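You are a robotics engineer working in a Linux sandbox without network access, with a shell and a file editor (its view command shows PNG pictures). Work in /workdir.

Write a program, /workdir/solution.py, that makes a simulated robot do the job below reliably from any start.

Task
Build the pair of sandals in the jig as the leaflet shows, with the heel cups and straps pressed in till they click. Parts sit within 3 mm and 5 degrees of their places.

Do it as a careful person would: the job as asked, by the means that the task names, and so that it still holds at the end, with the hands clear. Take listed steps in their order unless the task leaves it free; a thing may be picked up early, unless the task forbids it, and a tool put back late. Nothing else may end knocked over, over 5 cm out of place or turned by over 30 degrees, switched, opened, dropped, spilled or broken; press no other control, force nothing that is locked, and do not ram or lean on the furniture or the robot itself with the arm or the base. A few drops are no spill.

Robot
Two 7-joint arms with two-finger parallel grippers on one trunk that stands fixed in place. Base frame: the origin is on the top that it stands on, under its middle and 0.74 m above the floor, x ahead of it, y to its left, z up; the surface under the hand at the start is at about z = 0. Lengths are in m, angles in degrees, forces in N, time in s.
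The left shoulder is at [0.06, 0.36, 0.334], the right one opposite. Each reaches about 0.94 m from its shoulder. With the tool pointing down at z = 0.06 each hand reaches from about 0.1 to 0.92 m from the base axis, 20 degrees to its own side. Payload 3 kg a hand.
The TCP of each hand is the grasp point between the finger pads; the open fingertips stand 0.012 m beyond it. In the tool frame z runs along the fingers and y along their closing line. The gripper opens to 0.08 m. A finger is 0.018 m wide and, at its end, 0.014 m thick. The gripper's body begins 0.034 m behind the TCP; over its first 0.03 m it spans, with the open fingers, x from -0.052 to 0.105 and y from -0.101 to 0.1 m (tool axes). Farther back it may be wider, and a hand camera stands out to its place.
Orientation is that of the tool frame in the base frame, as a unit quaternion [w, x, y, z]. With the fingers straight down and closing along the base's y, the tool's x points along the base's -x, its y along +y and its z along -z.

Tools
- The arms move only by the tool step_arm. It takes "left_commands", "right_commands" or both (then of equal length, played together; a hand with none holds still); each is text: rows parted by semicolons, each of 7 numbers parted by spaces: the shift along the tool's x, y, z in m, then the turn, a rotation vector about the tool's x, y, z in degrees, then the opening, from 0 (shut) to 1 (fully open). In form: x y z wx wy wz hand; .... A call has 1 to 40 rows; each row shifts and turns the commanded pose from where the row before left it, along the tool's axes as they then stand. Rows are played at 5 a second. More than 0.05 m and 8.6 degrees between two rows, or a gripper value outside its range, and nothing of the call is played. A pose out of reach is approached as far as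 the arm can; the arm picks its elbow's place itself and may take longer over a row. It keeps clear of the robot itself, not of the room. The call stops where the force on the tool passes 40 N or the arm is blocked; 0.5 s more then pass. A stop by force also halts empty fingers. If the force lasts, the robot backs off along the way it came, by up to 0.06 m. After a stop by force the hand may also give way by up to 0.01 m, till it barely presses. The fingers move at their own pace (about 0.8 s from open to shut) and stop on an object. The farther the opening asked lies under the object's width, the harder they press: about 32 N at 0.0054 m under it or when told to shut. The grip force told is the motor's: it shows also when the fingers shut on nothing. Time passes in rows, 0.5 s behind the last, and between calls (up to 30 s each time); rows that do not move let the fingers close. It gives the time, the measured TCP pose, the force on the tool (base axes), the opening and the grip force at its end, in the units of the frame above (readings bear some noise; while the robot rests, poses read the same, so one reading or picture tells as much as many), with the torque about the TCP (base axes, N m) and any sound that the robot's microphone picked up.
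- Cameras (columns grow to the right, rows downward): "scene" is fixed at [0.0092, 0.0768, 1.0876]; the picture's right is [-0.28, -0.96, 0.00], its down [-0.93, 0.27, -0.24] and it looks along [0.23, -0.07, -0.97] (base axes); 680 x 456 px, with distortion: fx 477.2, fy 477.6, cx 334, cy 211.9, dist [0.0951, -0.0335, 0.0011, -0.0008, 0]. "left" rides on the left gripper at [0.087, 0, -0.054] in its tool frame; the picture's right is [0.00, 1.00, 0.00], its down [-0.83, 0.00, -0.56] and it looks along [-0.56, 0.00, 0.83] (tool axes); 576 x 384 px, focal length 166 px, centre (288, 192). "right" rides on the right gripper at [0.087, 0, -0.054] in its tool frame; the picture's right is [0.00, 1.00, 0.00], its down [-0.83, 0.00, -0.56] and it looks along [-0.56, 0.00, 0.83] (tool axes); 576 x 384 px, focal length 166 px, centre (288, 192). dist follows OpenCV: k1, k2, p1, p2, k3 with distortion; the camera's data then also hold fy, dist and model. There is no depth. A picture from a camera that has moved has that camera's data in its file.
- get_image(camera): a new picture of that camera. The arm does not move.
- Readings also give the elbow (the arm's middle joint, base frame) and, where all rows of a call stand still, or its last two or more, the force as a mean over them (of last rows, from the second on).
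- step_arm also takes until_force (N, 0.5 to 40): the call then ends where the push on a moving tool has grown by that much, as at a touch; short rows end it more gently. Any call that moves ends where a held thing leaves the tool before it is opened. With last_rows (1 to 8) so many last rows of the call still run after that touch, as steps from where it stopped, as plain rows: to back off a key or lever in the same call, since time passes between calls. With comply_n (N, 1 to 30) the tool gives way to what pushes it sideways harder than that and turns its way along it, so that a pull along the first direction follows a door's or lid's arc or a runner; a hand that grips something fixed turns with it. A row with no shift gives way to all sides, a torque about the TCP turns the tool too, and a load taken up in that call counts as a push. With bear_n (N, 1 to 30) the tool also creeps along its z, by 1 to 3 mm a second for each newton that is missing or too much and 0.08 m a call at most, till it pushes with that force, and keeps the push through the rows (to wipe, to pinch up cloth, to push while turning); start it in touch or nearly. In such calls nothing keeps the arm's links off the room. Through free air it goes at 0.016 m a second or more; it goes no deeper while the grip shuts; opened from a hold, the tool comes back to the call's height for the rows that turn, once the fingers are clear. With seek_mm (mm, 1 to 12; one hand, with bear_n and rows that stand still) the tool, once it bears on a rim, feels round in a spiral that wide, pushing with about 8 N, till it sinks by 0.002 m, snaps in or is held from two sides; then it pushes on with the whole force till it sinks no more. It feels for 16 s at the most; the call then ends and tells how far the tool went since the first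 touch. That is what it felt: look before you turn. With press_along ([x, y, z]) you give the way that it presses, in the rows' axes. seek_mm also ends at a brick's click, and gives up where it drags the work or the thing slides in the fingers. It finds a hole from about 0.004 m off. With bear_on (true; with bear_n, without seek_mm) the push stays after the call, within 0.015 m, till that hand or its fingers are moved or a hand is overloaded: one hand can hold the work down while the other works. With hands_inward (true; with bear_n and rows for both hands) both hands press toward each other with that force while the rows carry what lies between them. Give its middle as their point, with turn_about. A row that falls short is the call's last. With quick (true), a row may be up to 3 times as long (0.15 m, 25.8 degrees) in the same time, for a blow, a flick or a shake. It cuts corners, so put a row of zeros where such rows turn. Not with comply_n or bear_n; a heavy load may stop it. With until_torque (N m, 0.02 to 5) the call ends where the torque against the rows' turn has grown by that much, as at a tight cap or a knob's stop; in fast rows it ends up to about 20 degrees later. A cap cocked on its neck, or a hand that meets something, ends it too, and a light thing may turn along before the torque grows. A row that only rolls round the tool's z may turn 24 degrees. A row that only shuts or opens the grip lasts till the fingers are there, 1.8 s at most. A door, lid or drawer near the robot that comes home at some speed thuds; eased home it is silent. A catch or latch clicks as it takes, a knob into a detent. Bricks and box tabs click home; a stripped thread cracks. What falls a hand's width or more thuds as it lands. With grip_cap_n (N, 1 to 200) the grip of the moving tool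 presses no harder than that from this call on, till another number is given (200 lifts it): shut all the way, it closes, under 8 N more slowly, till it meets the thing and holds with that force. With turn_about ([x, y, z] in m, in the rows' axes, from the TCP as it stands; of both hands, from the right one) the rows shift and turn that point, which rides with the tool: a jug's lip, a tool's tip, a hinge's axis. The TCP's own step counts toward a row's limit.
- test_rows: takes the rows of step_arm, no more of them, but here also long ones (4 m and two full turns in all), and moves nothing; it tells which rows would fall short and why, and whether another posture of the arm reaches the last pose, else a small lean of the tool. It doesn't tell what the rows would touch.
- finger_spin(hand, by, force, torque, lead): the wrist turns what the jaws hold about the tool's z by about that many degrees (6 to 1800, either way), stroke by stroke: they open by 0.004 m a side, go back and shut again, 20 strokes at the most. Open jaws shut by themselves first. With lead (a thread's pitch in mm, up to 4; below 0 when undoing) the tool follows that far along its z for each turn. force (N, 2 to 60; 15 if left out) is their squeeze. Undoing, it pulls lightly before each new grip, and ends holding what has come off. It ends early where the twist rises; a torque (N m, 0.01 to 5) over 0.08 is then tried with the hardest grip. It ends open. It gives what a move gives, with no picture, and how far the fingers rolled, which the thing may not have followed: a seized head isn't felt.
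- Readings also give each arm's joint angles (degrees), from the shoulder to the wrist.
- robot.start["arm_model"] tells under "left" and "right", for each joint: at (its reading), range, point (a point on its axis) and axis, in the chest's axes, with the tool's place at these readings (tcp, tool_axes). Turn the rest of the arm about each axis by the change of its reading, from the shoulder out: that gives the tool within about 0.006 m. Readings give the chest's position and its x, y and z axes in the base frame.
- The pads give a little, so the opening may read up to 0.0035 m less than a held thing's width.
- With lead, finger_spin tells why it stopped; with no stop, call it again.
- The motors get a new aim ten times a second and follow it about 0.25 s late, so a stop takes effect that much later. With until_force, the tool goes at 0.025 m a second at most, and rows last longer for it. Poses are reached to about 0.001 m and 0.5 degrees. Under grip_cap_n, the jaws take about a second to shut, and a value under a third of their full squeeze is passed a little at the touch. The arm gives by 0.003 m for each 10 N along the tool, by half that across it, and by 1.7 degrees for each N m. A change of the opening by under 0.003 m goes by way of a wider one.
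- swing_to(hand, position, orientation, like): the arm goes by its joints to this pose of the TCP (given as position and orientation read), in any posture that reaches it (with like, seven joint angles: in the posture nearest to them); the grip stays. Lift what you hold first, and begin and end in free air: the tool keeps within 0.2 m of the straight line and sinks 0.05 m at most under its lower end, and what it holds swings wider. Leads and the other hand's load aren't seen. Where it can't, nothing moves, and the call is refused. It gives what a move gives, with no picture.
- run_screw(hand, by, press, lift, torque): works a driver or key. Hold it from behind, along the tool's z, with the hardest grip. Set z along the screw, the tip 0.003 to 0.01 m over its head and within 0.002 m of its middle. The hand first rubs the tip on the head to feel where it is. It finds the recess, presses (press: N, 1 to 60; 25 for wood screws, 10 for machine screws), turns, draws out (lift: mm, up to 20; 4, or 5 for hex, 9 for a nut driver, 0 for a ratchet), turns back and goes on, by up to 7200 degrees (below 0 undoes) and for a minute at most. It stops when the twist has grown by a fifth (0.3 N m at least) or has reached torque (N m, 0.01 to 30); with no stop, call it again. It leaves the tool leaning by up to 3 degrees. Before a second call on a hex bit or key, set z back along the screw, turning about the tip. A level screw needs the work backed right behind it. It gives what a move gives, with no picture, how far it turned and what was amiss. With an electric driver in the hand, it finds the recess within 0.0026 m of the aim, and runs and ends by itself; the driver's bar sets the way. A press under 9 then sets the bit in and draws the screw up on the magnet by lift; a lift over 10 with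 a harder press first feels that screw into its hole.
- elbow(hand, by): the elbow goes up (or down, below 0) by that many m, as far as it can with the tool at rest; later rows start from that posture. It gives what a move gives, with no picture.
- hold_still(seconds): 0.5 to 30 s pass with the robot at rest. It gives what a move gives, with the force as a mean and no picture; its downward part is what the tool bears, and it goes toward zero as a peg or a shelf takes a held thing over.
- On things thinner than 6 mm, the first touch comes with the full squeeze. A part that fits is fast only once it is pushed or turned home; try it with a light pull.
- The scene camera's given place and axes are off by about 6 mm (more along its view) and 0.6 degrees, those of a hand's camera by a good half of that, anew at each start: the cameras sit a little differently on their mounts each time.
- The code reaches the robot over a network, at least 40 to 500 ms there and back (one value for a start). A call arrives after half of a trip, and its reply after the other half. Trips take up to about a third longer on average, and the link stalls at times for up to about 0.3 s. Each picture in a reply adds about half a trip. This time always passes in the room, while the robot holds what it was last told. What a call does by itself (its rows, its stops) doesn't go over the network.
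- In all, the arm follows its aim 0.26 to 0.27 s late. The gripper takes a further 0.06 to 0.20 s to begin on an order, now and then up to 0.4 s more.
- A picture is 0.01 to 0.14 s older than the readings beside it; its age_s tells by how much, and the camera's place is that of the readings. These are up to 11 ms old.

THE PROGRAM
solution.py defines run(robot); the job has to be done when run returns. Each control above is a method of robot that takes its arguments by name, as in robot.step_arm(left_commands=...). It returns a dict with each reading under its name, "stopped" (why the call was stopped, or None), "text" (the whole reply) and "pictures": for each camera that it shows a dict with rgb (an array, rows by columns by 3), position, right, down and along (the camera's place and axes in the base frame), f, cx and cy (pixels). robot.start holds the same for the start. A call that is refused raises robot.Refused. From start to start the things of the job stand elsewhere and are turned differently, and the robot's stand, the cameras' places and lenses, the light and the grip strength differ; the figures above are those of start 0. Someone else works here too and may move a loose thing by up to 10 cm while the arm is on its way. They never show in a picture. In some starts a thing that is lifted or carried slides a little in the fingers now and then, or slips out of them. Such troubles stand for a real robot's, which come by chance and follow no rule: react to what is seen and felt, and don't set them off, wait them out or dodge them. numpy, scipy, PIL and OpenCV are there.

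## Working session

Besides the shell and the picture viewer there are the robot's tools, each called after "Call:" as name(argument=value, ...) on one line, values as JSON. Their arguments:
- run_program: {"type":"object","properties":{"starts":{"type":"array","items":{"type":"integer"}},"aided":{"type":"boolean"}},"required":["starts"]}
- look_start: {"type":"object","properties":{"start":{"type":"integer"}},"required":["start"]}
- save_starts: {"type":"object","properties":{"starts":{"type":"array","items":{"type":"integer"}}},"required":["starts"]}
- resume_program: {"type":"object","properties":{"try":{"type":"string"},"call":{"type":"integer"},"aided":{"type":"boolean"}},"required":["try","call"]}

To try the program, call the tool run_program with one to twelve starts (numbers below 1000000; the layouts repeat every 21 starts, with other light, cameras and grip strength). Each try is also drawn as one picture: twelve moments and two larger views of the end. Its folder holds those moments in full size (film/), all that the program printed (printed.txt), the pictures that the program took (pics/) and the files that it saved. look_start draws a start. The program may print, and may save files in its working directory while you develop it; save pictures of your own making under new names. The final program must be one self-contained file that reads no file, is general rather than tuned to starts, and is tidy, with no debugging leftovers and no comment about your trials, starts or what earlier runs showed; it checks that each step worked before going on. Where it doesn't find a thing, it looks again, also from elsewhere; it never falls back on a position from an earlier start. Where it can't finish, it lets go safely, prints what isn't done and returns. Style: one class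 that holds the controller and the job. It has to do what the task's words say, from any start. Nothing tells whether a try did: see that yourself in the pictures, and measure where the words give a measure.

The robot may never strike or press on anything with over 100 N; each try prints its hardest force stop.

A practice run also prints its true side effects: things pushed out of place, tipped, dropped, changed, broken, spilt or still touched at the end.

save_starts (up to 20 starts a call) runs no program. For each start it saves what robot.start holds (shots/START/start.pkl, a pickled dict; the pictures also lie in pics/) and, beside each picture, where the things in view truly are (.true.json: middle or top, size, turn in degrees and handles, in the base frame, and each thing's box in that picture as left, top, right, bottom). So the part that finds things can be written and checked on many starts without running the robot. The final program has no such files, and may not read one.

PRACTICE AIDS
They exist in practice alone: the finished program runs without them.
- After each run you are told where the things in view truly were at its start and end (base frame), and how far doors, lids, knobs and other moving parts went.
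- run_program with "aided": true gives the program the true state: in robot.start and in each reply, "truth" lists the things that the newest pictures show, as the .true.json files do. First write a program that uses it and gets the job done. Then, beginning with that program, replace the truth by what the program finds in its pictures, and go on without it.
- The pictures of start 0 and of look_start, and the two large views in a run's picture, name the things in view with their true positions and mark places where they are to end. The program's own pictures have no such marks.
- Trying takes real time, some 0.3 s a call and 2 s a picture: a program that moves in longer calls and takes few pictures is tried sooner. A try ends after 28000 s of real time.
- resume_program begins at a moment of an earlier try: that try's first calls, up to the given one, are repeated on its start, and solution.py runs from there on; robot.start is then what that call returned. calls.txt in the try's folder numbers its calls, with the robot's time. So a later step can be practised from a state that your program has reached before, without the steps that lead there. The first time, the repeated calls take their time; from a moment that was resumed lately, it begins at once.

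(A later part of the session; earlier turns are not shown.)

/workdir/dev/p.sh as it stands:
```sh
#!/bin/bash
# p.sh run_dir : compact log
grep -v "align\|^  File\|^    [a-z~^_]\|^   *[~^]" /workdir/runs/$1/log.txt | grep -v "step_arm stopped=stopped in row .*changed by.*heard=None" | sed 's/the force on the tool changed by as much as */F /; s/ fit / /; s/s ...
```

```bash
cd /workdir && cat src/30_motion.py
```

```text
# ---------------------------------------------------------------- the robot and the job

BACK = .035          # how far behind a grasp the open hand starts and ends
LOOSE = .008         # how much wider than a part the fingers must be able to open
LIFT = .064          # how far a part is lifted straight up
HOVER = .018         # how far over its holes or the jig's pins a part is first held
CRUISE = .075        # the height that a hand keeps where it has nothing to do lower down
SHY = .024           # how far the robot keeps its links from one another
AWKWARD = 420        # the cost of a way home above which a better grasp is searched for
STRAY = np.array([.009, 0, .007, .3, .2, .3])      # how far such a grasp may differ from a regular one
HANDOVER = 160       # what passing a part between the hands costs, against an awkward grip or posture


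class SandalMaker:
    """The controller of the two arms and their cameras, and the job."""

    def __init__(self, robot):
        self.robot = robot
        self.state = dict(robot.start)
        self.rng = np.random.default_rng(1)
        models = make_models()
        self.aim = {hand: self.tool(hand) for hand in HANDS}
        self.opening = {hand: WIDEST for hand in HANDS}
        self.mount = {hand: np.eye(4) for hand in HANDS}     # how each camera really sits on its hand
        self.held = {hand: None for hand in HANDS}
        self.rests = {hand: READY for hand in HANDS}
        self.refused = {hand: np.full((1, 7), np.inf) for hand in HANDS}
        self.bench, self.jig, self.jig_model = None, None, jig_model()
        self.parts = [SimpleNamespace(kind=kind, side=side, model=models[kind, side], pose=np.eye(4), known=False,
                                      sure=False, pressed=False, presses=0, rest=None,
                                      grasps=joined([models[kind, side].grasps]))
                      for kind in STEPS for side in HANDS]
        self.heard = ''
        self.daring = 0      # how much nearer to the arms' feet than usual the robot is asked to go

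    # ------------------------------------------------------------ readings

    def tool(self, hand):
        w, x, y, z = self.state[hand + '_orientation']
        pose = shift(*self.state[hand + '_position'])
        pose[:3, :3] = Rotation.from_quat([x, y, z, w]).as_matrix()
        return pose

    def joints(self, hand):
        return np.array(self.state[hand + '_joint angles'], float)

    def width(self, hand):
        return self.state[hand + '_grip_width']

    def take(self, reply):
        """Notes a reply's readings and sounds; what a hand holds moves with it. Returns why it was stopped."""
        self.state.update(reply)
        self.heard += ' %s' % reply.get('heard', '')
        for hand, part in self.held.items():
            if part:
                part.pose = self.tool(hand) @ part.in_hand
        return reply['stopped']

    # ------------------------------------------------------------ clearances

    def room_gap(self, points):
        return room_distance(apply(inv(self.bench), points))

    def load(self, hand):
        """Points on what the hand holds, in the tool's frame."""
        part = self.held[hand]
        return apply(part.in_hand, part.model.cloud) if part else np.zeros((0, 3))

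    def robot_balls(self, hand, alone):
        """The spheres of the fixed parts and the other arm (as it stands or at rest), true and as the robot shuns them."""
        links = forward(OTHER[hand], self.rests[OTHER[hand]] if alone else self.joints(OTHER[hand]))[1]
        return np.vstack([FEET, MAST, np.c_[links, RADII]]), np.vstack([
            SHY_FEET - (0, 0, 0, self.daring), MAST, np.c_[links, RADII + SHY]])

    def hand_gap(self, hand, tools, opening, skip=None, load=None, alone=False):
        """The hand's and its load's least distance from everything but its own arm, at each tool pose."""
        tools = np.reshape(tools, (-1, 4, 4))
        opening = np.broadcast_to(opening, len(tools))
        points = apply(tools, hand_points(opening))
        gaps = self.room_gap(points).min(1)
        clouds = [apply(self.jig, JIG_BALLS[:, :3]), apply(self.bench, RACK_POINTS)] + [
            apply(part.pose, part.model.cloud) for part in self.parts
            if part.known and part is not skip and part is not self.held[hand]]
        if not alone:
            clouds.append(apply(self.tool(OTHER[hand]), hand_points(self.width(OTHER[hand]))))
        small = np.vstack(clouds)
        small = np.c_[small, np.r_[JIG_BALLS[:, 3], np.zeros(len(small) - len(JIG_BALLS))]]
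        large, shunned = self.robot_balls(hand, alone)
        balls = np.vstack([small, large])
        gaps = np.minimum(gaps, ball_gaps(apply(tools, hand_balls(opening)), HAND_BALLS[:, 3],
                                          shunned[:, :3], shunned[:, 3]))
        for chunk in np.array_split(np.flatnonzero(gaps > -.002), len(tools) // 40 + 1):
            if len(chunk):
                span = points[chunk].reshape(-1, 3)
                near = balls[box_distance(balls[:, :3], [(span.min(0), span.max(0))]) - balls[:, 3] < .05]
                apart = hand_distance(apply(inv(tools[chunk]), near[:, :3]), opening[chunk]) - near[:, 3]
                gaps[chunk] = np.minimum(gaps[chunk], apart.min(1, initial=1))
        if load is not None and len(load):
            carried = apply(tools, load)
            apart = cKDTree(small[:, :3]).query(carried, distance_upper_bound=.04)[0] - .003
            gaps = np.minimum(gaps, np.minimum(apart, self.room_gap(carried)).min(1))
            gaps = np.minimum(gaps, ball_gaps(carried[:, ::4], np.zeros(len(load[::4])), large[:, :3], large[:, 3]))
        return gaps

    def arm_gap(self, hand, joints, alone=False):
        """The links' least distance from the robot itself and from the room, in each posture."""
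        tools, middles = forward(hand, joints)
        shunned = self.robot_balls(hand, alone)[1]
        free, outer, inner, upper = LINK_OF >= 2, LINK_OF >= 4, LINK_OF <= 1, LINK_OF <= 3
        gaps = [ball_gaps(middles[:, free], RADII[free], shunned[:, :3], shunned[:, 3]),
                ball_gaps(middles[:, outer], RADII[outer], middles[:, inner], RADII[inner] + SHY),
                ball_gaps(apply(tools, HAND_BALLS[:, :3]), HAND_BALLS[:, 3], middles[:, upper], RADII[upper] + SHY),
                (np.minimum(self.room_gap(middles[:, free]), middles[:, free, 2] - .055) - RADII[free]).min(1)]
        other = forward(OTHER[hand], self.rests[OTHER[hand]])[0] if alone else self.tool(OTHER[hand])
        gaps.append((hand_distance(apply(inv(other), middles[:, free]), WIDEST) - RADII[free] - SHY).min(1))
        return np.min(gaps, 0)

    def lowest(self, hand, tools):
        return apply(tools, np.vstack([hand_points(self.width(hand)), self.load(hand)]))[..., 2].min(-1)

    def clearance(self, hand, joints):
        return np.minimum(self.arm_gap(hand, joints),
                          self.hand_gap(hand, forward(hand, joints)[0], self.width(hand), load=self.load(hand)))

    def postures(self, hand, tools, start=None, alone=False):
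        """The best posture for each tool pose, and its cost (infinite where there is none)."""
        tools = np.reshape(tools, (-1, 4, 4))
        start = self.joints(hand) if start is None else start
        index, joints = inverse(hand, tools)
        best, costs = np.zeros((len(tools), 7)), np.full(len(tools), np.inf)
        if len(index):
            apart = self.arm_gap(hand, joints, alone)
            spare = np.minimum(joints - LIMITS[:, 0], LIMITS[:, 1] - joints)
            cost = (.25 * np.abs(joints - start).max(1) + np.abs(joints - READY) @ [.06, .06, .12, 0, .12, .04, .03]
                    + 2000 * np.maximum(.03 - apart, 0) + np.maximum(10 - spare, 0).sum(1) * 2
                    + .5 * np.maximum(np.abs(joints[:, 4]) - 90, 0))
            cost[(apart < .006) | (np.abs(joints[:, None] - self.refused[hand]).max(2).min(1) < 8)] = np.inf
            order = np.argsort(-cost)
            best[index[order]], costs[index[order]] = joints[order], cost[order]
        return best, costs

    def nearby(self, hand, tool, joints, alone=False):
        """The clear posture for a tool pose that lies next to a given posture, or None."""
        _, found = inverse(hand, tool, joints[6] + np.arange(-30, 30.1, 1.5))
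        found = found[np.abs(found - joints).max(1) < 45]
        if not len(found):
            return None
        apart = self.arm_gap(hand, found, alone)
        cost = norm(found - joints, axis=1) + 2000 * np.maximum(.012 - apart, 0)
        return found[cost.argmin()] if apart[cost.argmin()] > .003 else None

    # ------------------------------------------------------------ motion

    def swing(self, hand, tool, like=None):
        """One move by the joints, which ends more exactly than rows do."""
        x, y, z, w = Rotation.from_matrix(tool[:3, :3]).as_quat().tolist()
        like = self.joints(hand) if like is None else like
        try:
            reply = self.robot.swing_to(hand=hand, position=tool[:3, 3].tolist(), orientation=[w, x, y, z],
                                        like=like.tolist())
        except self.robot.Refused:
            return False
        stopped = self.take(reply)
        self.aim[hand] = self.tool(hand) if stopped else tool
        self.check_hold(hand)
        if stopped or gap(self.tool(hand), tool)[0] > .006:
            raise RuntimeError('the %s arm did not get where it was sent (%s)' % (hand, stopped))
        return True

    def route(self, hand, goal):
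        """Postures that lead clear of everything to a goal: straight, over the top, or by two growing trees."""
        start = self.joints(hand)
        ends = np.array([start, goal])
        allowed = np.minimum(self.clearance(hand, ends) - .002, .018)
        floor = np.minimum(self.lowest(hand, forward(hand, ends)[0]) - .004, CRUISE)

        def free(a, b):
            way = np.linspace(a, b, int(np.abs(b - a).max() / 2.5) + 2)
            away = np.maximum(np.abs(way[:, None] - ends).max(2) - 4, 0)
            high = self.lowest(hand, forward(hand, way)[0]) >= np.minimum(floor + .002 * away, CRUISE).min(1)
            return high.all() and (self.clearance(hand, way) >= np.minimum(allowed + .0006 * away, .018).min(1)).all()

        def shortened(path):
            while len(path) > 1:
                step = next(i for i in range(len(path) - 1, 0, -1) if i == 1 or free(path[0], path[i]))
                path = path[step:]
                yield path[0]

        if free(start, goal):
            return [goal]
        trees = [[[start]], [[goal]]]
        raised = [self.nearby(hand, shift(z=rise) @ forward(hand, end)[0], end) for rise in (.05, .1) for end in ends]
        for attempt in range(260):
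            near, far = trees[attempt % 2], trees[1 - attempt % 2]
            wish = raised[attempt] if attempt < len(raised) else None
            if attempt % 6 >= 4:
                joints = near[int(len(near) * self.rng.uniform() ** .5)][-1]
                step = self.rng.normal((.01, 0, .025, 0, 0, 0), (.025, .025, .015, .1, .1, .2))
                wish = self.nearby(hand, moved(forward(hand, joints)[0], step), joints)
            if wish is None:
                between = start + (goal - start) * self.rng.uniform(-.1, 1.1)
                wish = between + (READY - between) * self.rng.uniform(0, .8) + self.rng.normal(0, 8 + attempt / 8, 7)
            path = min(near, key=lambda branch: norm(branch[-1] - wish))
            step = np.clip(wish, *LIMITS.T) - path[-1]
            new = path[-1] + step * min(1, (50 if attempt % 4 < 2 else 20) / np.abs(step).max(initial=1))
            if free(path[-1], new):
                near.append(path + [new])
                other = min(far, key=lambda branch: norm(branch[-1] - new))
                if free(new, other[-1]):
                    whole = path + [new] + other[::-1]
                    return list(shortened(whole[::-1] if attempt % 2 else whole))
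        return None

    def travel(self, hand, goal, needed=True):
        """Takes the arm to a posture. Returns whether it got there."""
        for longest in np.outer((1, .5, .25), (75, 60, 75, 60, 90, 90, 130)):
            if np.abs(goal - self.joints(hand)).max() < .3:
                return True
            path = self.route(hand, goal)
            if path is None:
                break
            for a, b in zip([self.joints(hand)] + path, path):
                way = np.linspace(a, b, int((np.abs(b - a) / longest).max()) + 2)[1:]
                if not all(self.swing(hand, forward(hand, joints)[0], joints) for joints in way):
                    break
            else:
                return True
        self.refused[hand] = np.vstack([self.refused[hand], goal])
        if needed:
            raise RuntimeError('the %s arm found no way to its goal' % hand)
        return False

    def rows(self, hand, steps, **options):
        """Plays steps (tool frame) with the fingers as they were last told. Returns why it was stopped."""
        text = ';'.join(' '.join('%.5f' % value for value in (*step[:3], *np.degrees(step[3:]),
                                                              self.opening[hand] / WIDEST)) for step in steps)
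        return self.take(self.robot.step_arm(**{hand + '_commands': text}, **options))

    def glide(self, hand, tool, pace=.02, **options):
        """A straight move, at so many metres a row. Returns why it was stopped."""
        start = self.aim[hand]
        whole, (length, angle) = vector_of(inv(start) @ tool), gap(start, tool)
        count = min(40, math.ceil(max(length / pace, angle / 6, 1)))
        way = [start @ nudge(whole * i / count) for i in range(count + 1)]
        stopped = self.rows(hand, [vector_of(inv(a) @ b) for a, b in zip(way, way[1:])], **options)
        self.aim[hand] = tool
        if stopped:
            gone = vector_of(inv(start) @ self.tool(hand))[:3] @ whole[:3] / max(length ** 2, 1e-9)
            self.aim[hand] = start @ nudge(whole * np.clip(gone, -1, 1))
        self.check_hold(hand)
        return stopped

    def set_fingers(self, hand, opening):
        """Opens the fingers so wide, or shuts them at 0. Returns how wide they then are."""
        self.opening[hand] = min(opening, WIDEST)
        if abs(self.width(hand) - opening) > .001 or not opening:
            self.rows(hand, [np.zeros(6)])
        return self.width(hand)

    def check_hold(self, hand):
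        part = self.held[hand]
        if part and self.width(hand) < max(.4 * part.width, part.width - .008):
            self.held[hand], part.known = None, False
            raise RuntimeError('the %s slipped out of the %s hand' % (part.model.kind, hand))

    def choose_rests(self):
        """Gives each arm a resting posture as far out as the room allows."""
        rests = READY + np.array([(out, lean, 0, -30, 0, 30, 0) for out in (-15, 0, 12) for lean in (0, -12)])
        for hand in HANDS:
            gaps = np.minimum(self.arm_gap(hand, rests, True),
                              self.hand_gap(hand, forward(hand, rests)[0], WIDEST, alone=True))
            self.rests[hand] = rests[np.argmax(np.minimum(gaps, .04))]

    def rest(self, hand):
        return np.abs(self.rests[hand] - self.joints(hand)).max() < 3 or self.travel(hand, self.rests[hand], False)

    def park(self, hand):
        """Takes an arm out of the other's way, and the other first where that one bars the way."""
        if not (self.rest(hand) or self.rest(OTHER[hand]) and self.rest(hand)):
            raise RuntimeError('the %s arm finds no way back' % hand)

    # ------------------------------------------------------------ looking

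    def robot_boxes(self):
        """The arms' feet and the hands as boxes that hide what is behind them."""
        return [(np.eye(4), both_sides([((-.09, .29, 0), (.125, .43, .3))]))] + [
            (self.tool(hand), np.delete(hand_boxes(self.width(hand)), (2, 3), 0) + [[-.0007], [.0007]])
            for hand in HANDS]

    def bench_boxes(self, skip=None):
        """The same for the bench, the jig's pins and the soles that are held or lie in the jig."""
        return [(self.bench, BENCH[1:] + [[.0015], [-.0015]]), (self.jig, PINS)] + [
            (part.pose, part.model.boxes) for part in self.in_jig() + list(self.held.values())
            if part and part.kind in SOLES and part is not skip]

    def picture(self, camera):
        view = make_view(self.robot.get_image(camera=camera)['pictures'][camera], self.robot_boxes(), camera)
        view.pose = view.given @ self.mount.get(camera, np.eye(4))
        return view

    def look(self, hand, points, distance, others=(), steepest=90, flattest=35, margin=.022):
        """Takes a hand's camera to a clear view of some points, unlike the other views, and takes a picture."""
        target, count, draw = points.mean(0), 1200, self.rng.uniform
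        still = [boxes for boxes in self.robot_boxes() if gap(boxes[0], self.tool(hand))[0] > 0]
        still += self.bench_boxes()[:2]
        for farthest, margin in ((1.4, margin), (1.8, margin), (2.4, margin), (2, .02), (3, .02)):
            around, up = draw(0, 2 * np.pi, count), np.radians(draw(flattest, steepest, count))
            toward = -np.c_[np.cos(around) * np.cos(up), np.sin(around) * np.cos(up), np.sin(up)]
            ranges = distance * draw(.9, farthest, count)
            tools = frames(target - toward * ranges[:, None], unit(np.cross(toward, draw(-1, 1, (count, 3)))), toward)
            tools[:, :3, :3] = tools[:, :3, :3] @ Rotation.from_euler('yx', draw((-.25, -.35), (.25, -.1), (count, 2))).as_matrix()
            tools = tools @ inv(LENS)
            costs = 100 * ranges / distance
            for view in others:
                between = np.degrees(np.arccos(np.clip(toward @ unit(target - view.pose[:3, 3]), -1, 1)))
                costs += 2.5 * np.maximum(np.maximum(55 - between, between - 125), 0)
            keep = np.flatnonzero(self.lowest(hand, tools) > CRUISE)
            keep = keep[np.argsort(costs[keep])[:500]]
            keep = keep[self.hand_gap(hand, tools[keep], self.width(hand), load=self.load(hand)) > margin][:200]
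            joints, posture_costs = self.postures(hand, tools[keep])
            costs = costs[keep] + posture_costs + np.where(self.arm_gap(hand, joints) < margin - .015, np.inf, 0)
            best = np.argsort(costs)[:40]
            for i in best:
                trial = SimpleNamespace(pose=tools[keep[i]] @ LENS, focal=166, centre=np.array([288, 192]),
                                        size=np.array([576, 330]), bend=np.zeros(2), blockers=still)
                costs[i] += 250 * hidden(trial, points).mean()
            for i in best[np.argsort(costs[best])[:3]]:
                if np.isfinite(costs[i]) and self.travel(hand, joints[i], needed=False):
                    return self.picture(hand)
        raise RuntimeError('the %s hand finds no place to look from' % hand)
```

```bash
cd /workdir && dev/p.sh 035_start6 260 | sed -n '244,285p'; grep -n "^65[5-9]\|^66[0-2]" runs/035_start6/calls.txt | cut -c1-400
```

```text
 1220 c638 f133 right toe strap 0.7629 doubt 0.5284 moved 0.6498 [52.8 -50.6 40.9 0. 0. -179.3]
 c641 step_arm stopped=row 7 (right hand): F was asked; the comma heard=S
 1226 c641 touched 1.232
 1228 c642 pushed None 0.2335 [-3.9, -0.5, 12.9] S
 1228 c642 standing 0.8325
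 1232 c646 f134 right toe strap 0.7485 doubt 0.5009 moved 1.005 [52.6 -50.9 41. 0. -0. 0.9]
Both toe straps are in place.
 1248 c654 f135 left footbed 0.7125 doubt 0.2816 moved 0.4131 [2.3 52.2 35.4 -0.1 -0.1 0.1]
 1248 c654 f136 left cushion 0.7981 doubt 0.6592 moved 0.6816 [-61.1 52.1 35.7 -0. 0.1 0.1]
 1248 c654 f137 left heel cup 0.7926 doubt 0.3104 moved 0.8485 [-63.8 51.6 40.7 0. 0.2 0.6]
 1248 c654 f138 left instep strap 0.7843 doubt 0.445 moved 0.8654 [12.9 55.7 41.5 -0.1 0.4 0.7]
 1248 c654 f139 left toe strap 0.8445 doubt 0.4368 moved 1.355 [53.7 50.4 41.3 -0.5 0.2 0. ]
==== left instep strap from call 654
 1258 c657 touched 0.8186
 1260 c658 pushed None 1.028 [-1.6, 5.7, 11.2] S
 c659 step_arm stopped=row 9 (left hand): the force on the tool passed its limit at 42 N (the readings are heard=None
 1263 c659 pushed row 9 (left hand): 1.028 [-4.0, 2.6, 10.0] S
 1263 c659 standing 0.8175
 1266 c663 f140 left instep strap 0.7348 doubt 0.5192 moved 0.6821 [13.2 55.4 40.7 -0.1 -0.1 0.4]
 1287 c672 f141 right footbed 0.7556 doubt 0.3635 moved 0.3361 [1.4 -52.8 36. 0. -0. 0.4]
 1287 c672 f142 right cushion 0.894 doubt 0.6337 moved 0.7556 [-61.7 -51.7 35.1 0. -0. -0.1]
 1287 c672 f143 right heel cup 0.8176 doubt 0.2905 moved 0.5743 [-65.1 -53.1 40.7 -0.1 0.1 -0.2]
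 1287 c672 f144 right instep strap 0.7521 doubt 0.4404 moved 0.9253 [11.8 -56.9 41.4 0. 0.1 0.4]
 1287 c672 f145 right toe strap 0.8124 doubt 0.3977 moved 0.5614 [52.8 -51.4 41. 0.1 -0. 0.9]
Both sandals are built.
real 1540 s, cpu 305 s
655:655 1253.5 s step_arm
656:656 1255.5 s swing_to
657:657 1258.1 s step_arm
658:658 1259.9 s step_arm
659:659 1262.7 s step_arm
660:660 1264.2 s step_arm
661:661 1265.9 s step_arm
662:662 1266.2 s get_image
```

```bash
cd /workdir && cat src/00_head.py
```

```text
"""Builds the pair of child's sandals in the jig, step by step as the leaflet shows."""
import math
from contextlib import suppress
from types import SimpleNamespace

import cv2
import numpy as np
from scipy import ndimage, signal
from scipy.spatial import cKDTree
from scipy.spatial.transform import Rotation

inv = np.linalg.inv
norm = np.linalg.norm
HANDS = ('left', 'right')
OTHER = {'left': 'right', 'right': 'left'}
SIDE = {'left': 1, 'right': -1}


# ---------------------------------------------------------------- poses (4 x 4 matrices)

def shift(x=0.0, y=0.0, z=0.0):
    pose = np.eye(4)
    pose[:3, 3] = x, y, z
    return pose


def turn(axis, degrees):
    pose = np.eye(4)
    pose[:3, :3] = Rotation.from_euler(axis, degrees, degrees=True).as_matrix()
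    return pose


def nudge(vector):
    """The pose of a shift and a rotation vector, or those of many."""
    vector = np.asarray(vector, float)
    pose = np.tile(np.eye(4), vector.shape[:-1] + (1, 1))
    pose[..., :3, :3], pose[..., :3, 3] = Rotation.from_rotvec(vector[..., 3:6]).as_matrix(), vector[..., :3]
    return pose


def vector_of(pose):
    return np.r_[pose[:3, 3], Rotation.from_matrix(pose[:3, :3]).as_rotvec()]


def frames(origin, y, z):
    """Poses from their origins and their y and z axes."""
    origin, y, z = np.broadcast_arrays(origin, y, z)
    poses = np.zeros(origin.shape[:-1] + (4, 4))
    poses[..., :3, :] = np.stack([np.cross(y, z), y, z, origin], -1)
    poses[..., 3, 3] = 1
    return poses


def unit(vectors):
    return vectors / np.maximum(norm(vectors, axis=-1, keepdims=True), 1e-12)


def gap(a, b):
    """Distance and angle (degrees) between two poses."""
    step = vector_of(inv(a) @ b)
    return norm(step[:3]), math.degrees(norm(step[3:]))


def apply(pose, points):
    return points @ np.swapaxes(pose[..., :3, :3], -1, -2) + pose[..., None, :3, 3]


def box_distance(points, boxes):
    """Signed distance of points from the nearest of some boxes (low corner, high corner)."""
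    x, y, z = np.ascontiguousarray(np.moveaxis(points, -1, 0), np.float32)
    nearest = np.full(x.shape, np.inf, np.float32)
    for low, high in np.asarray(boxes, np.float32):
        dx, dy, dz = (np.maximum(low[i] - v, v - high[i]) for i, v in enumerate((x, y, z)))
        outside = np.sqrt(np.maximum(dx, 0) ** 2 + np.maximum(dy, 0) ** 2 + np.maximum(dz, 0) ** 2)
        nearest = np.minimum(nearest, outside + np.minimum(np.maximum(np.maximum(dx, dy), dz), 0))
    return nearest


def box_edges(low, high, spacing):
    """Points along the twelve edges of a box."""
    axes = [np.linspace(a, b, max(2, round((b - a) / spacing) + 1)) for a, b in zip(low, high)]
    grid = np.stack(np.meshgrid(*axes, indexing='ij'), -1).reshape(-1, 3)
    return grid[(np.isclose(grid, low) | np.isclose(grid, high)).sum(1) >= 2]


# ---------------------------------------------------------------- the arms (the left one mirrors the right)

DOWN = np.diag([-1.0, 1.0, -1.0, 1.0])
MIRROR = np.diag([1.0, -1.0, 1.0, 1.0])
SHOULDER = shift(.06, -.36, .334)
FLANGE = shift(z=.207) @ turn('z', 180)
LINKS = [turn('x', twist) @ shift(a, 0, d) for a, d, twist in
         ((0, 0, 0), (0, 0, -90), (0, .316, 90), (.0825, 0, 90), (-.0825, .384, -90), (0, 0, 90), (.088, 0, 90))]
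LIMITS = np.array([[-160, 160], [-96, 96], [-160, 160], [10, 173], [-160, 160], [-20, 175], [-204, 114]], float)
READY = np.array([0, -25, 0, 150, 0, 55, 0], float)
BALLS = [np.array(balls) for balls in (      # x, y, z, radius of the spheres that fill each link
    [(0, 0, -.17, .059), (0, 0, -.125, .058), (0, -.02, -.07, .058), (0, -.035, 0, .058), (0, -.072, 0, .055)],
    [(0, 0, .035, .058), (0, 0, .072, .055), (0, -.07, .025, .058), (0, -.12, 0, .058), (0, -.165, 0, .057)],
    [(0, 0, -.105, .057), (.01, .005, -.06, .055), (.05, .03, -.025, .054), (.0825, .025, 0, .054),
     (.0825, .06, 0, .052)],
    [(0, 0, .025, .054), (0, 0, .06, .052), (-.04, .03, .03, .054), (-.0825, .06, 0, .055), (-.0825, .1, 0, .056)],
    [(0, 0, -.225, .056), (0, .04, -.18, .046), (0, .075, -.14, .034), (0, .085, -.1, .032), (0, .09, -.055, .036),
     (0, .078, 0, .05), (0, .035, 0, .05)],
    [(0, 0, .005, .049), (.045, 0, .005, .045), (.088, .035, 0, .046), (.088, -.012, 0, .046)],
    [(0, 0, .068, .046), (0, .045, .08, .028), (0, .068, .083, .022)])]
RADII = np.concatenate([balls[:, 3] for balls in BALLS])
LINK_OF = np.concatenate([[i] * len(balls) for i, balls in enumerate(BALLS)])
FEET = np.array([(.06 + x, .36 * side + y, z, r) for side in (1, -1) for x, y, z, r in
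                 ((0, 0, .01, .073), (0, 0, .06, .067), (0, 0, .11, .062), (-.01, .06, 0, .035),
                  (-.01, -.06, 0, .035), (-.07, 0, .04, .085))])
SHY_FEET = np.array([(.06, .36 * side, z, r) for side in (1, -1) for z, r in      # what the robot keeps out of
                     ((0, .11), (.045, .106), (.085, .106), (.121, .106))])
MAST = np.array([(0, 0, z, .03) for z in np.arange(.2, 1.0, .04)] + [(0, 0, 1.0, .12)]
                + [(.005, 0, z, .055) for z in (.01, .05, .09, .13)] + [(.04, 0, .13, .035)])
PALM = [((-.032, -.102, -.105), (.032, .102, -.034)), ((-.052, -.014, -.066), (-.03, .014, -.038)),
        ((.072, -.015, -.078), (.107, .015, -.040)), ((.03, -.006, -.095), (.08, .006, -.06)),
        ((-.012, -.1, -.125), (.012, .1, -.105))]
TIP = .013
FINGER = [((-.009, 0, 0), (.009, .016, TIP)), ((-.0095, 0, -.011), (.0095, .021, 0)),
          ((-.0105, .001, -.036), (.0105, .0265, -.011))]
HAND_BALLS = np.array([(.092, 0, -.069, .018), (-.028, 0, -.052, .027)] + [
    (0, side * y, z, r) for y, z, r in ((.081, -.053, .022), (.043, -.06, .028), (.088, -.1, .014),
                                        (.01, 0, .013), (.013, -.025, .014)) for side in (1, -1)])
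WIDEST = .08
LENS = shift(.087, 0, -.054) @ turn('y', -34.25) @ turn('z', 90)


def link(i, angle):
    pose = np.zeros(np.shape(angle) + (4, 4))
    pose[..., 0, 0] = pose[..., 1, 1] = np.cos(angle)
    pose[..., 1, 0] = np.sin(angle)
    pose[..., 0, 1] = -np.sin(angle)
    pose[..., 2, 2] = pose[..., 3, 3] = 1
    return LINKS[i] @ pose


def forward(hand, joints):
    """The tool's pose and the middles of the links' spheres at these joint readings."""
    angles = np.radians(np.asarray(joints, float) * [1, 1, 1, -1, 1, -1, 1] + [0, 0, 0, 0, 0, 180, 0])
    pose, middles = SHOULDER if hand == 'right' else MIRROR @ SHOULDER, []
    for i, balls in enumerate(BALLS):
        pose = pose @ link(i, angles[..., i])
        middles.append(apply(pose, balls[:, :3]))
    return pose @ (FLANGE if hand == 'right' else FLANGE @ MIRROR), np.concatenate(middles, -2)


def inverse(hand, tools, last=np.arange(-203, 114, 8), spare=0):
    """All postures for some tool poses, for given readings of the last joint: (index of the pose, readings)."""
    tools = np.reshape(tools, (-1, 4, 4))
    if hand == 'left':
        tools = MIRROR @ tools @ MIRROR
    q7 = np.radians(last)
    wrist = ((inv(SHOULDER) @ tools @ inv(FLANGE))[:, None] @ inv(link(6, q7))).reshape(-1, 4, 4)
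    index, q7 = np.repeat(np.arange(len(tools)), len(q7)), np.tile(q7, len(tools))
    back = -np.einsum('nji,nj->ni', wrist[:, :3, :3], wrist[:, :3, 3])
    upper, lower = math.hypot(.0825, .316), math.hypot(.0825, .384)
    upper_at, lower_at = math.atan2(-.316, -.0825), math.atan2(.384, -.0825)
    bend = (upper ** 2 + lower ** 2 - (back ** 2).sum(1)) / (2 * upper * lower)
    q4 = (upper_at - lower_at + np.arccos(np.clip(bend, -1, 1)) + np.pi) % (2 * np.pi) - np.pi
    across, along = upper * np.cos(upper_at - q4) + .0825, upper * np.sin(upper_at - q4) - .384
    lean = along / np.maximum(np.hypot(back[:, 0], back[:, 1]), 1e-9)
    k = np.flatnonzero((np.abs(bend) < 1) & (np.abs(lean) < 1))
    branch, k = np.repeat([1, -1], len(k)), np.tile(k, 2)
    q6 = (np.arctan2(back[k, 0], back[k, 1]) + branch * np.arccos(lean[k]) + 1) % (2 * np.pi) - 1
    sixth = link(5, q6)[:, :3, :3]
    seen = np.einsum('nij,nj->ni', sixth, back[k])
    q5 = (np.arctan2(0, across[k]) - np.arctan2(seen[:, 1], seen[:, 0]) + np.pi) % (2 * np.pi) - np.pi
    third = wrist[k, :3, :3] @ np.swapaxes(link(3, q4[k])[:, :3, :3] @ link(4, q5)[:, :3, :3] @ sixth, 1, 2)
    joints = np.degrees(np.vstack([np.stack([
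        np.arctan2(sign * third[:, 1, 2], sign * third[:, 0, 2]), sign * np.arccos(np.clip(third[:, 2, 2], -1, 1)),
        np.arctan2(sign * third[:, 2, 1], -sign * third[:, 2, 0]), -q4[k], q5, np.pi - q6, q7[k]], 1)
        for sign in (1, -1)]))
    allowed = ((joints > LIMITS[:, 0] + spare) & (joints < LIMITS[:, 1] - spare)).all(1)
    return np.tile(index[k], 2)[allowed], joints[allowed]


def hand_boxes(opening):
    finger = np.array(FINGER) + [0, opening / 2, 0]
    return np.concatenate([PALM, finger, np.sort(finger * [1, -1, 1], 1)])


def hand_distance(points, opening):
    """How far points (tool frame; one set for each opening) are from the hand."""
    folded = np.array(points, np.float32)
    folded[..., 1] = np.abs(folded[..., 1]) - np.asarray(opening)[..., None] / 2
    return np.minimum(box_distance(points, PALM), box_distance(folded, FINGER))


PALM_POINTS = np.vstack([box_edges(*box, .026) for box in PALM[:3]])
FINGER_POINTS = np.vstack([box_edges(*box, .007 + .003 * i) for i, box in enumerate(FINGER)])
HAND_POINTS = np.vstack([PALM_POINTS, FINGER_POINTS, FINGER_POINTS * [1, -1, 1]])
HAND_SPREAD = np.repeat([(0, 0, 0), (0, .5, 0), (0, -.5, 0)], [len(PALM_POINTS)] + 2 * [len(FINGER_POINTS)], 0)


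def hand_points(opening):
    return HAND_POINTS + HAND_SPREAD * np.asarray(opening)[..., None, None]


def hand_balls(opening):
    """The middles of the spheres that fill the hand; the last four ride on the fingers."""
    spread = np.zeros((len(HAND_BALLS), 3))
    spread[-4:, 1] = .5, -.5, .5, -.5
    return HAND_BALLS[:, :3] + spread * np.asarray(opening)[..., None, None]


def ball_gaps(middles, radii, others, other_radii):
    """The least distance between two sets of spheres, for many postures."""
    square = ((middles ** 2).sum(-1)[..., :, None] + (others ** 2).sum(-1)[..., None, :]
              - 2 * middles @ np.swapaxes(others, -1, -2))
    return (np.sqrt(np.maximum(square, 0)) - radii[:, None] - other_radii).min((-1, -2))
```

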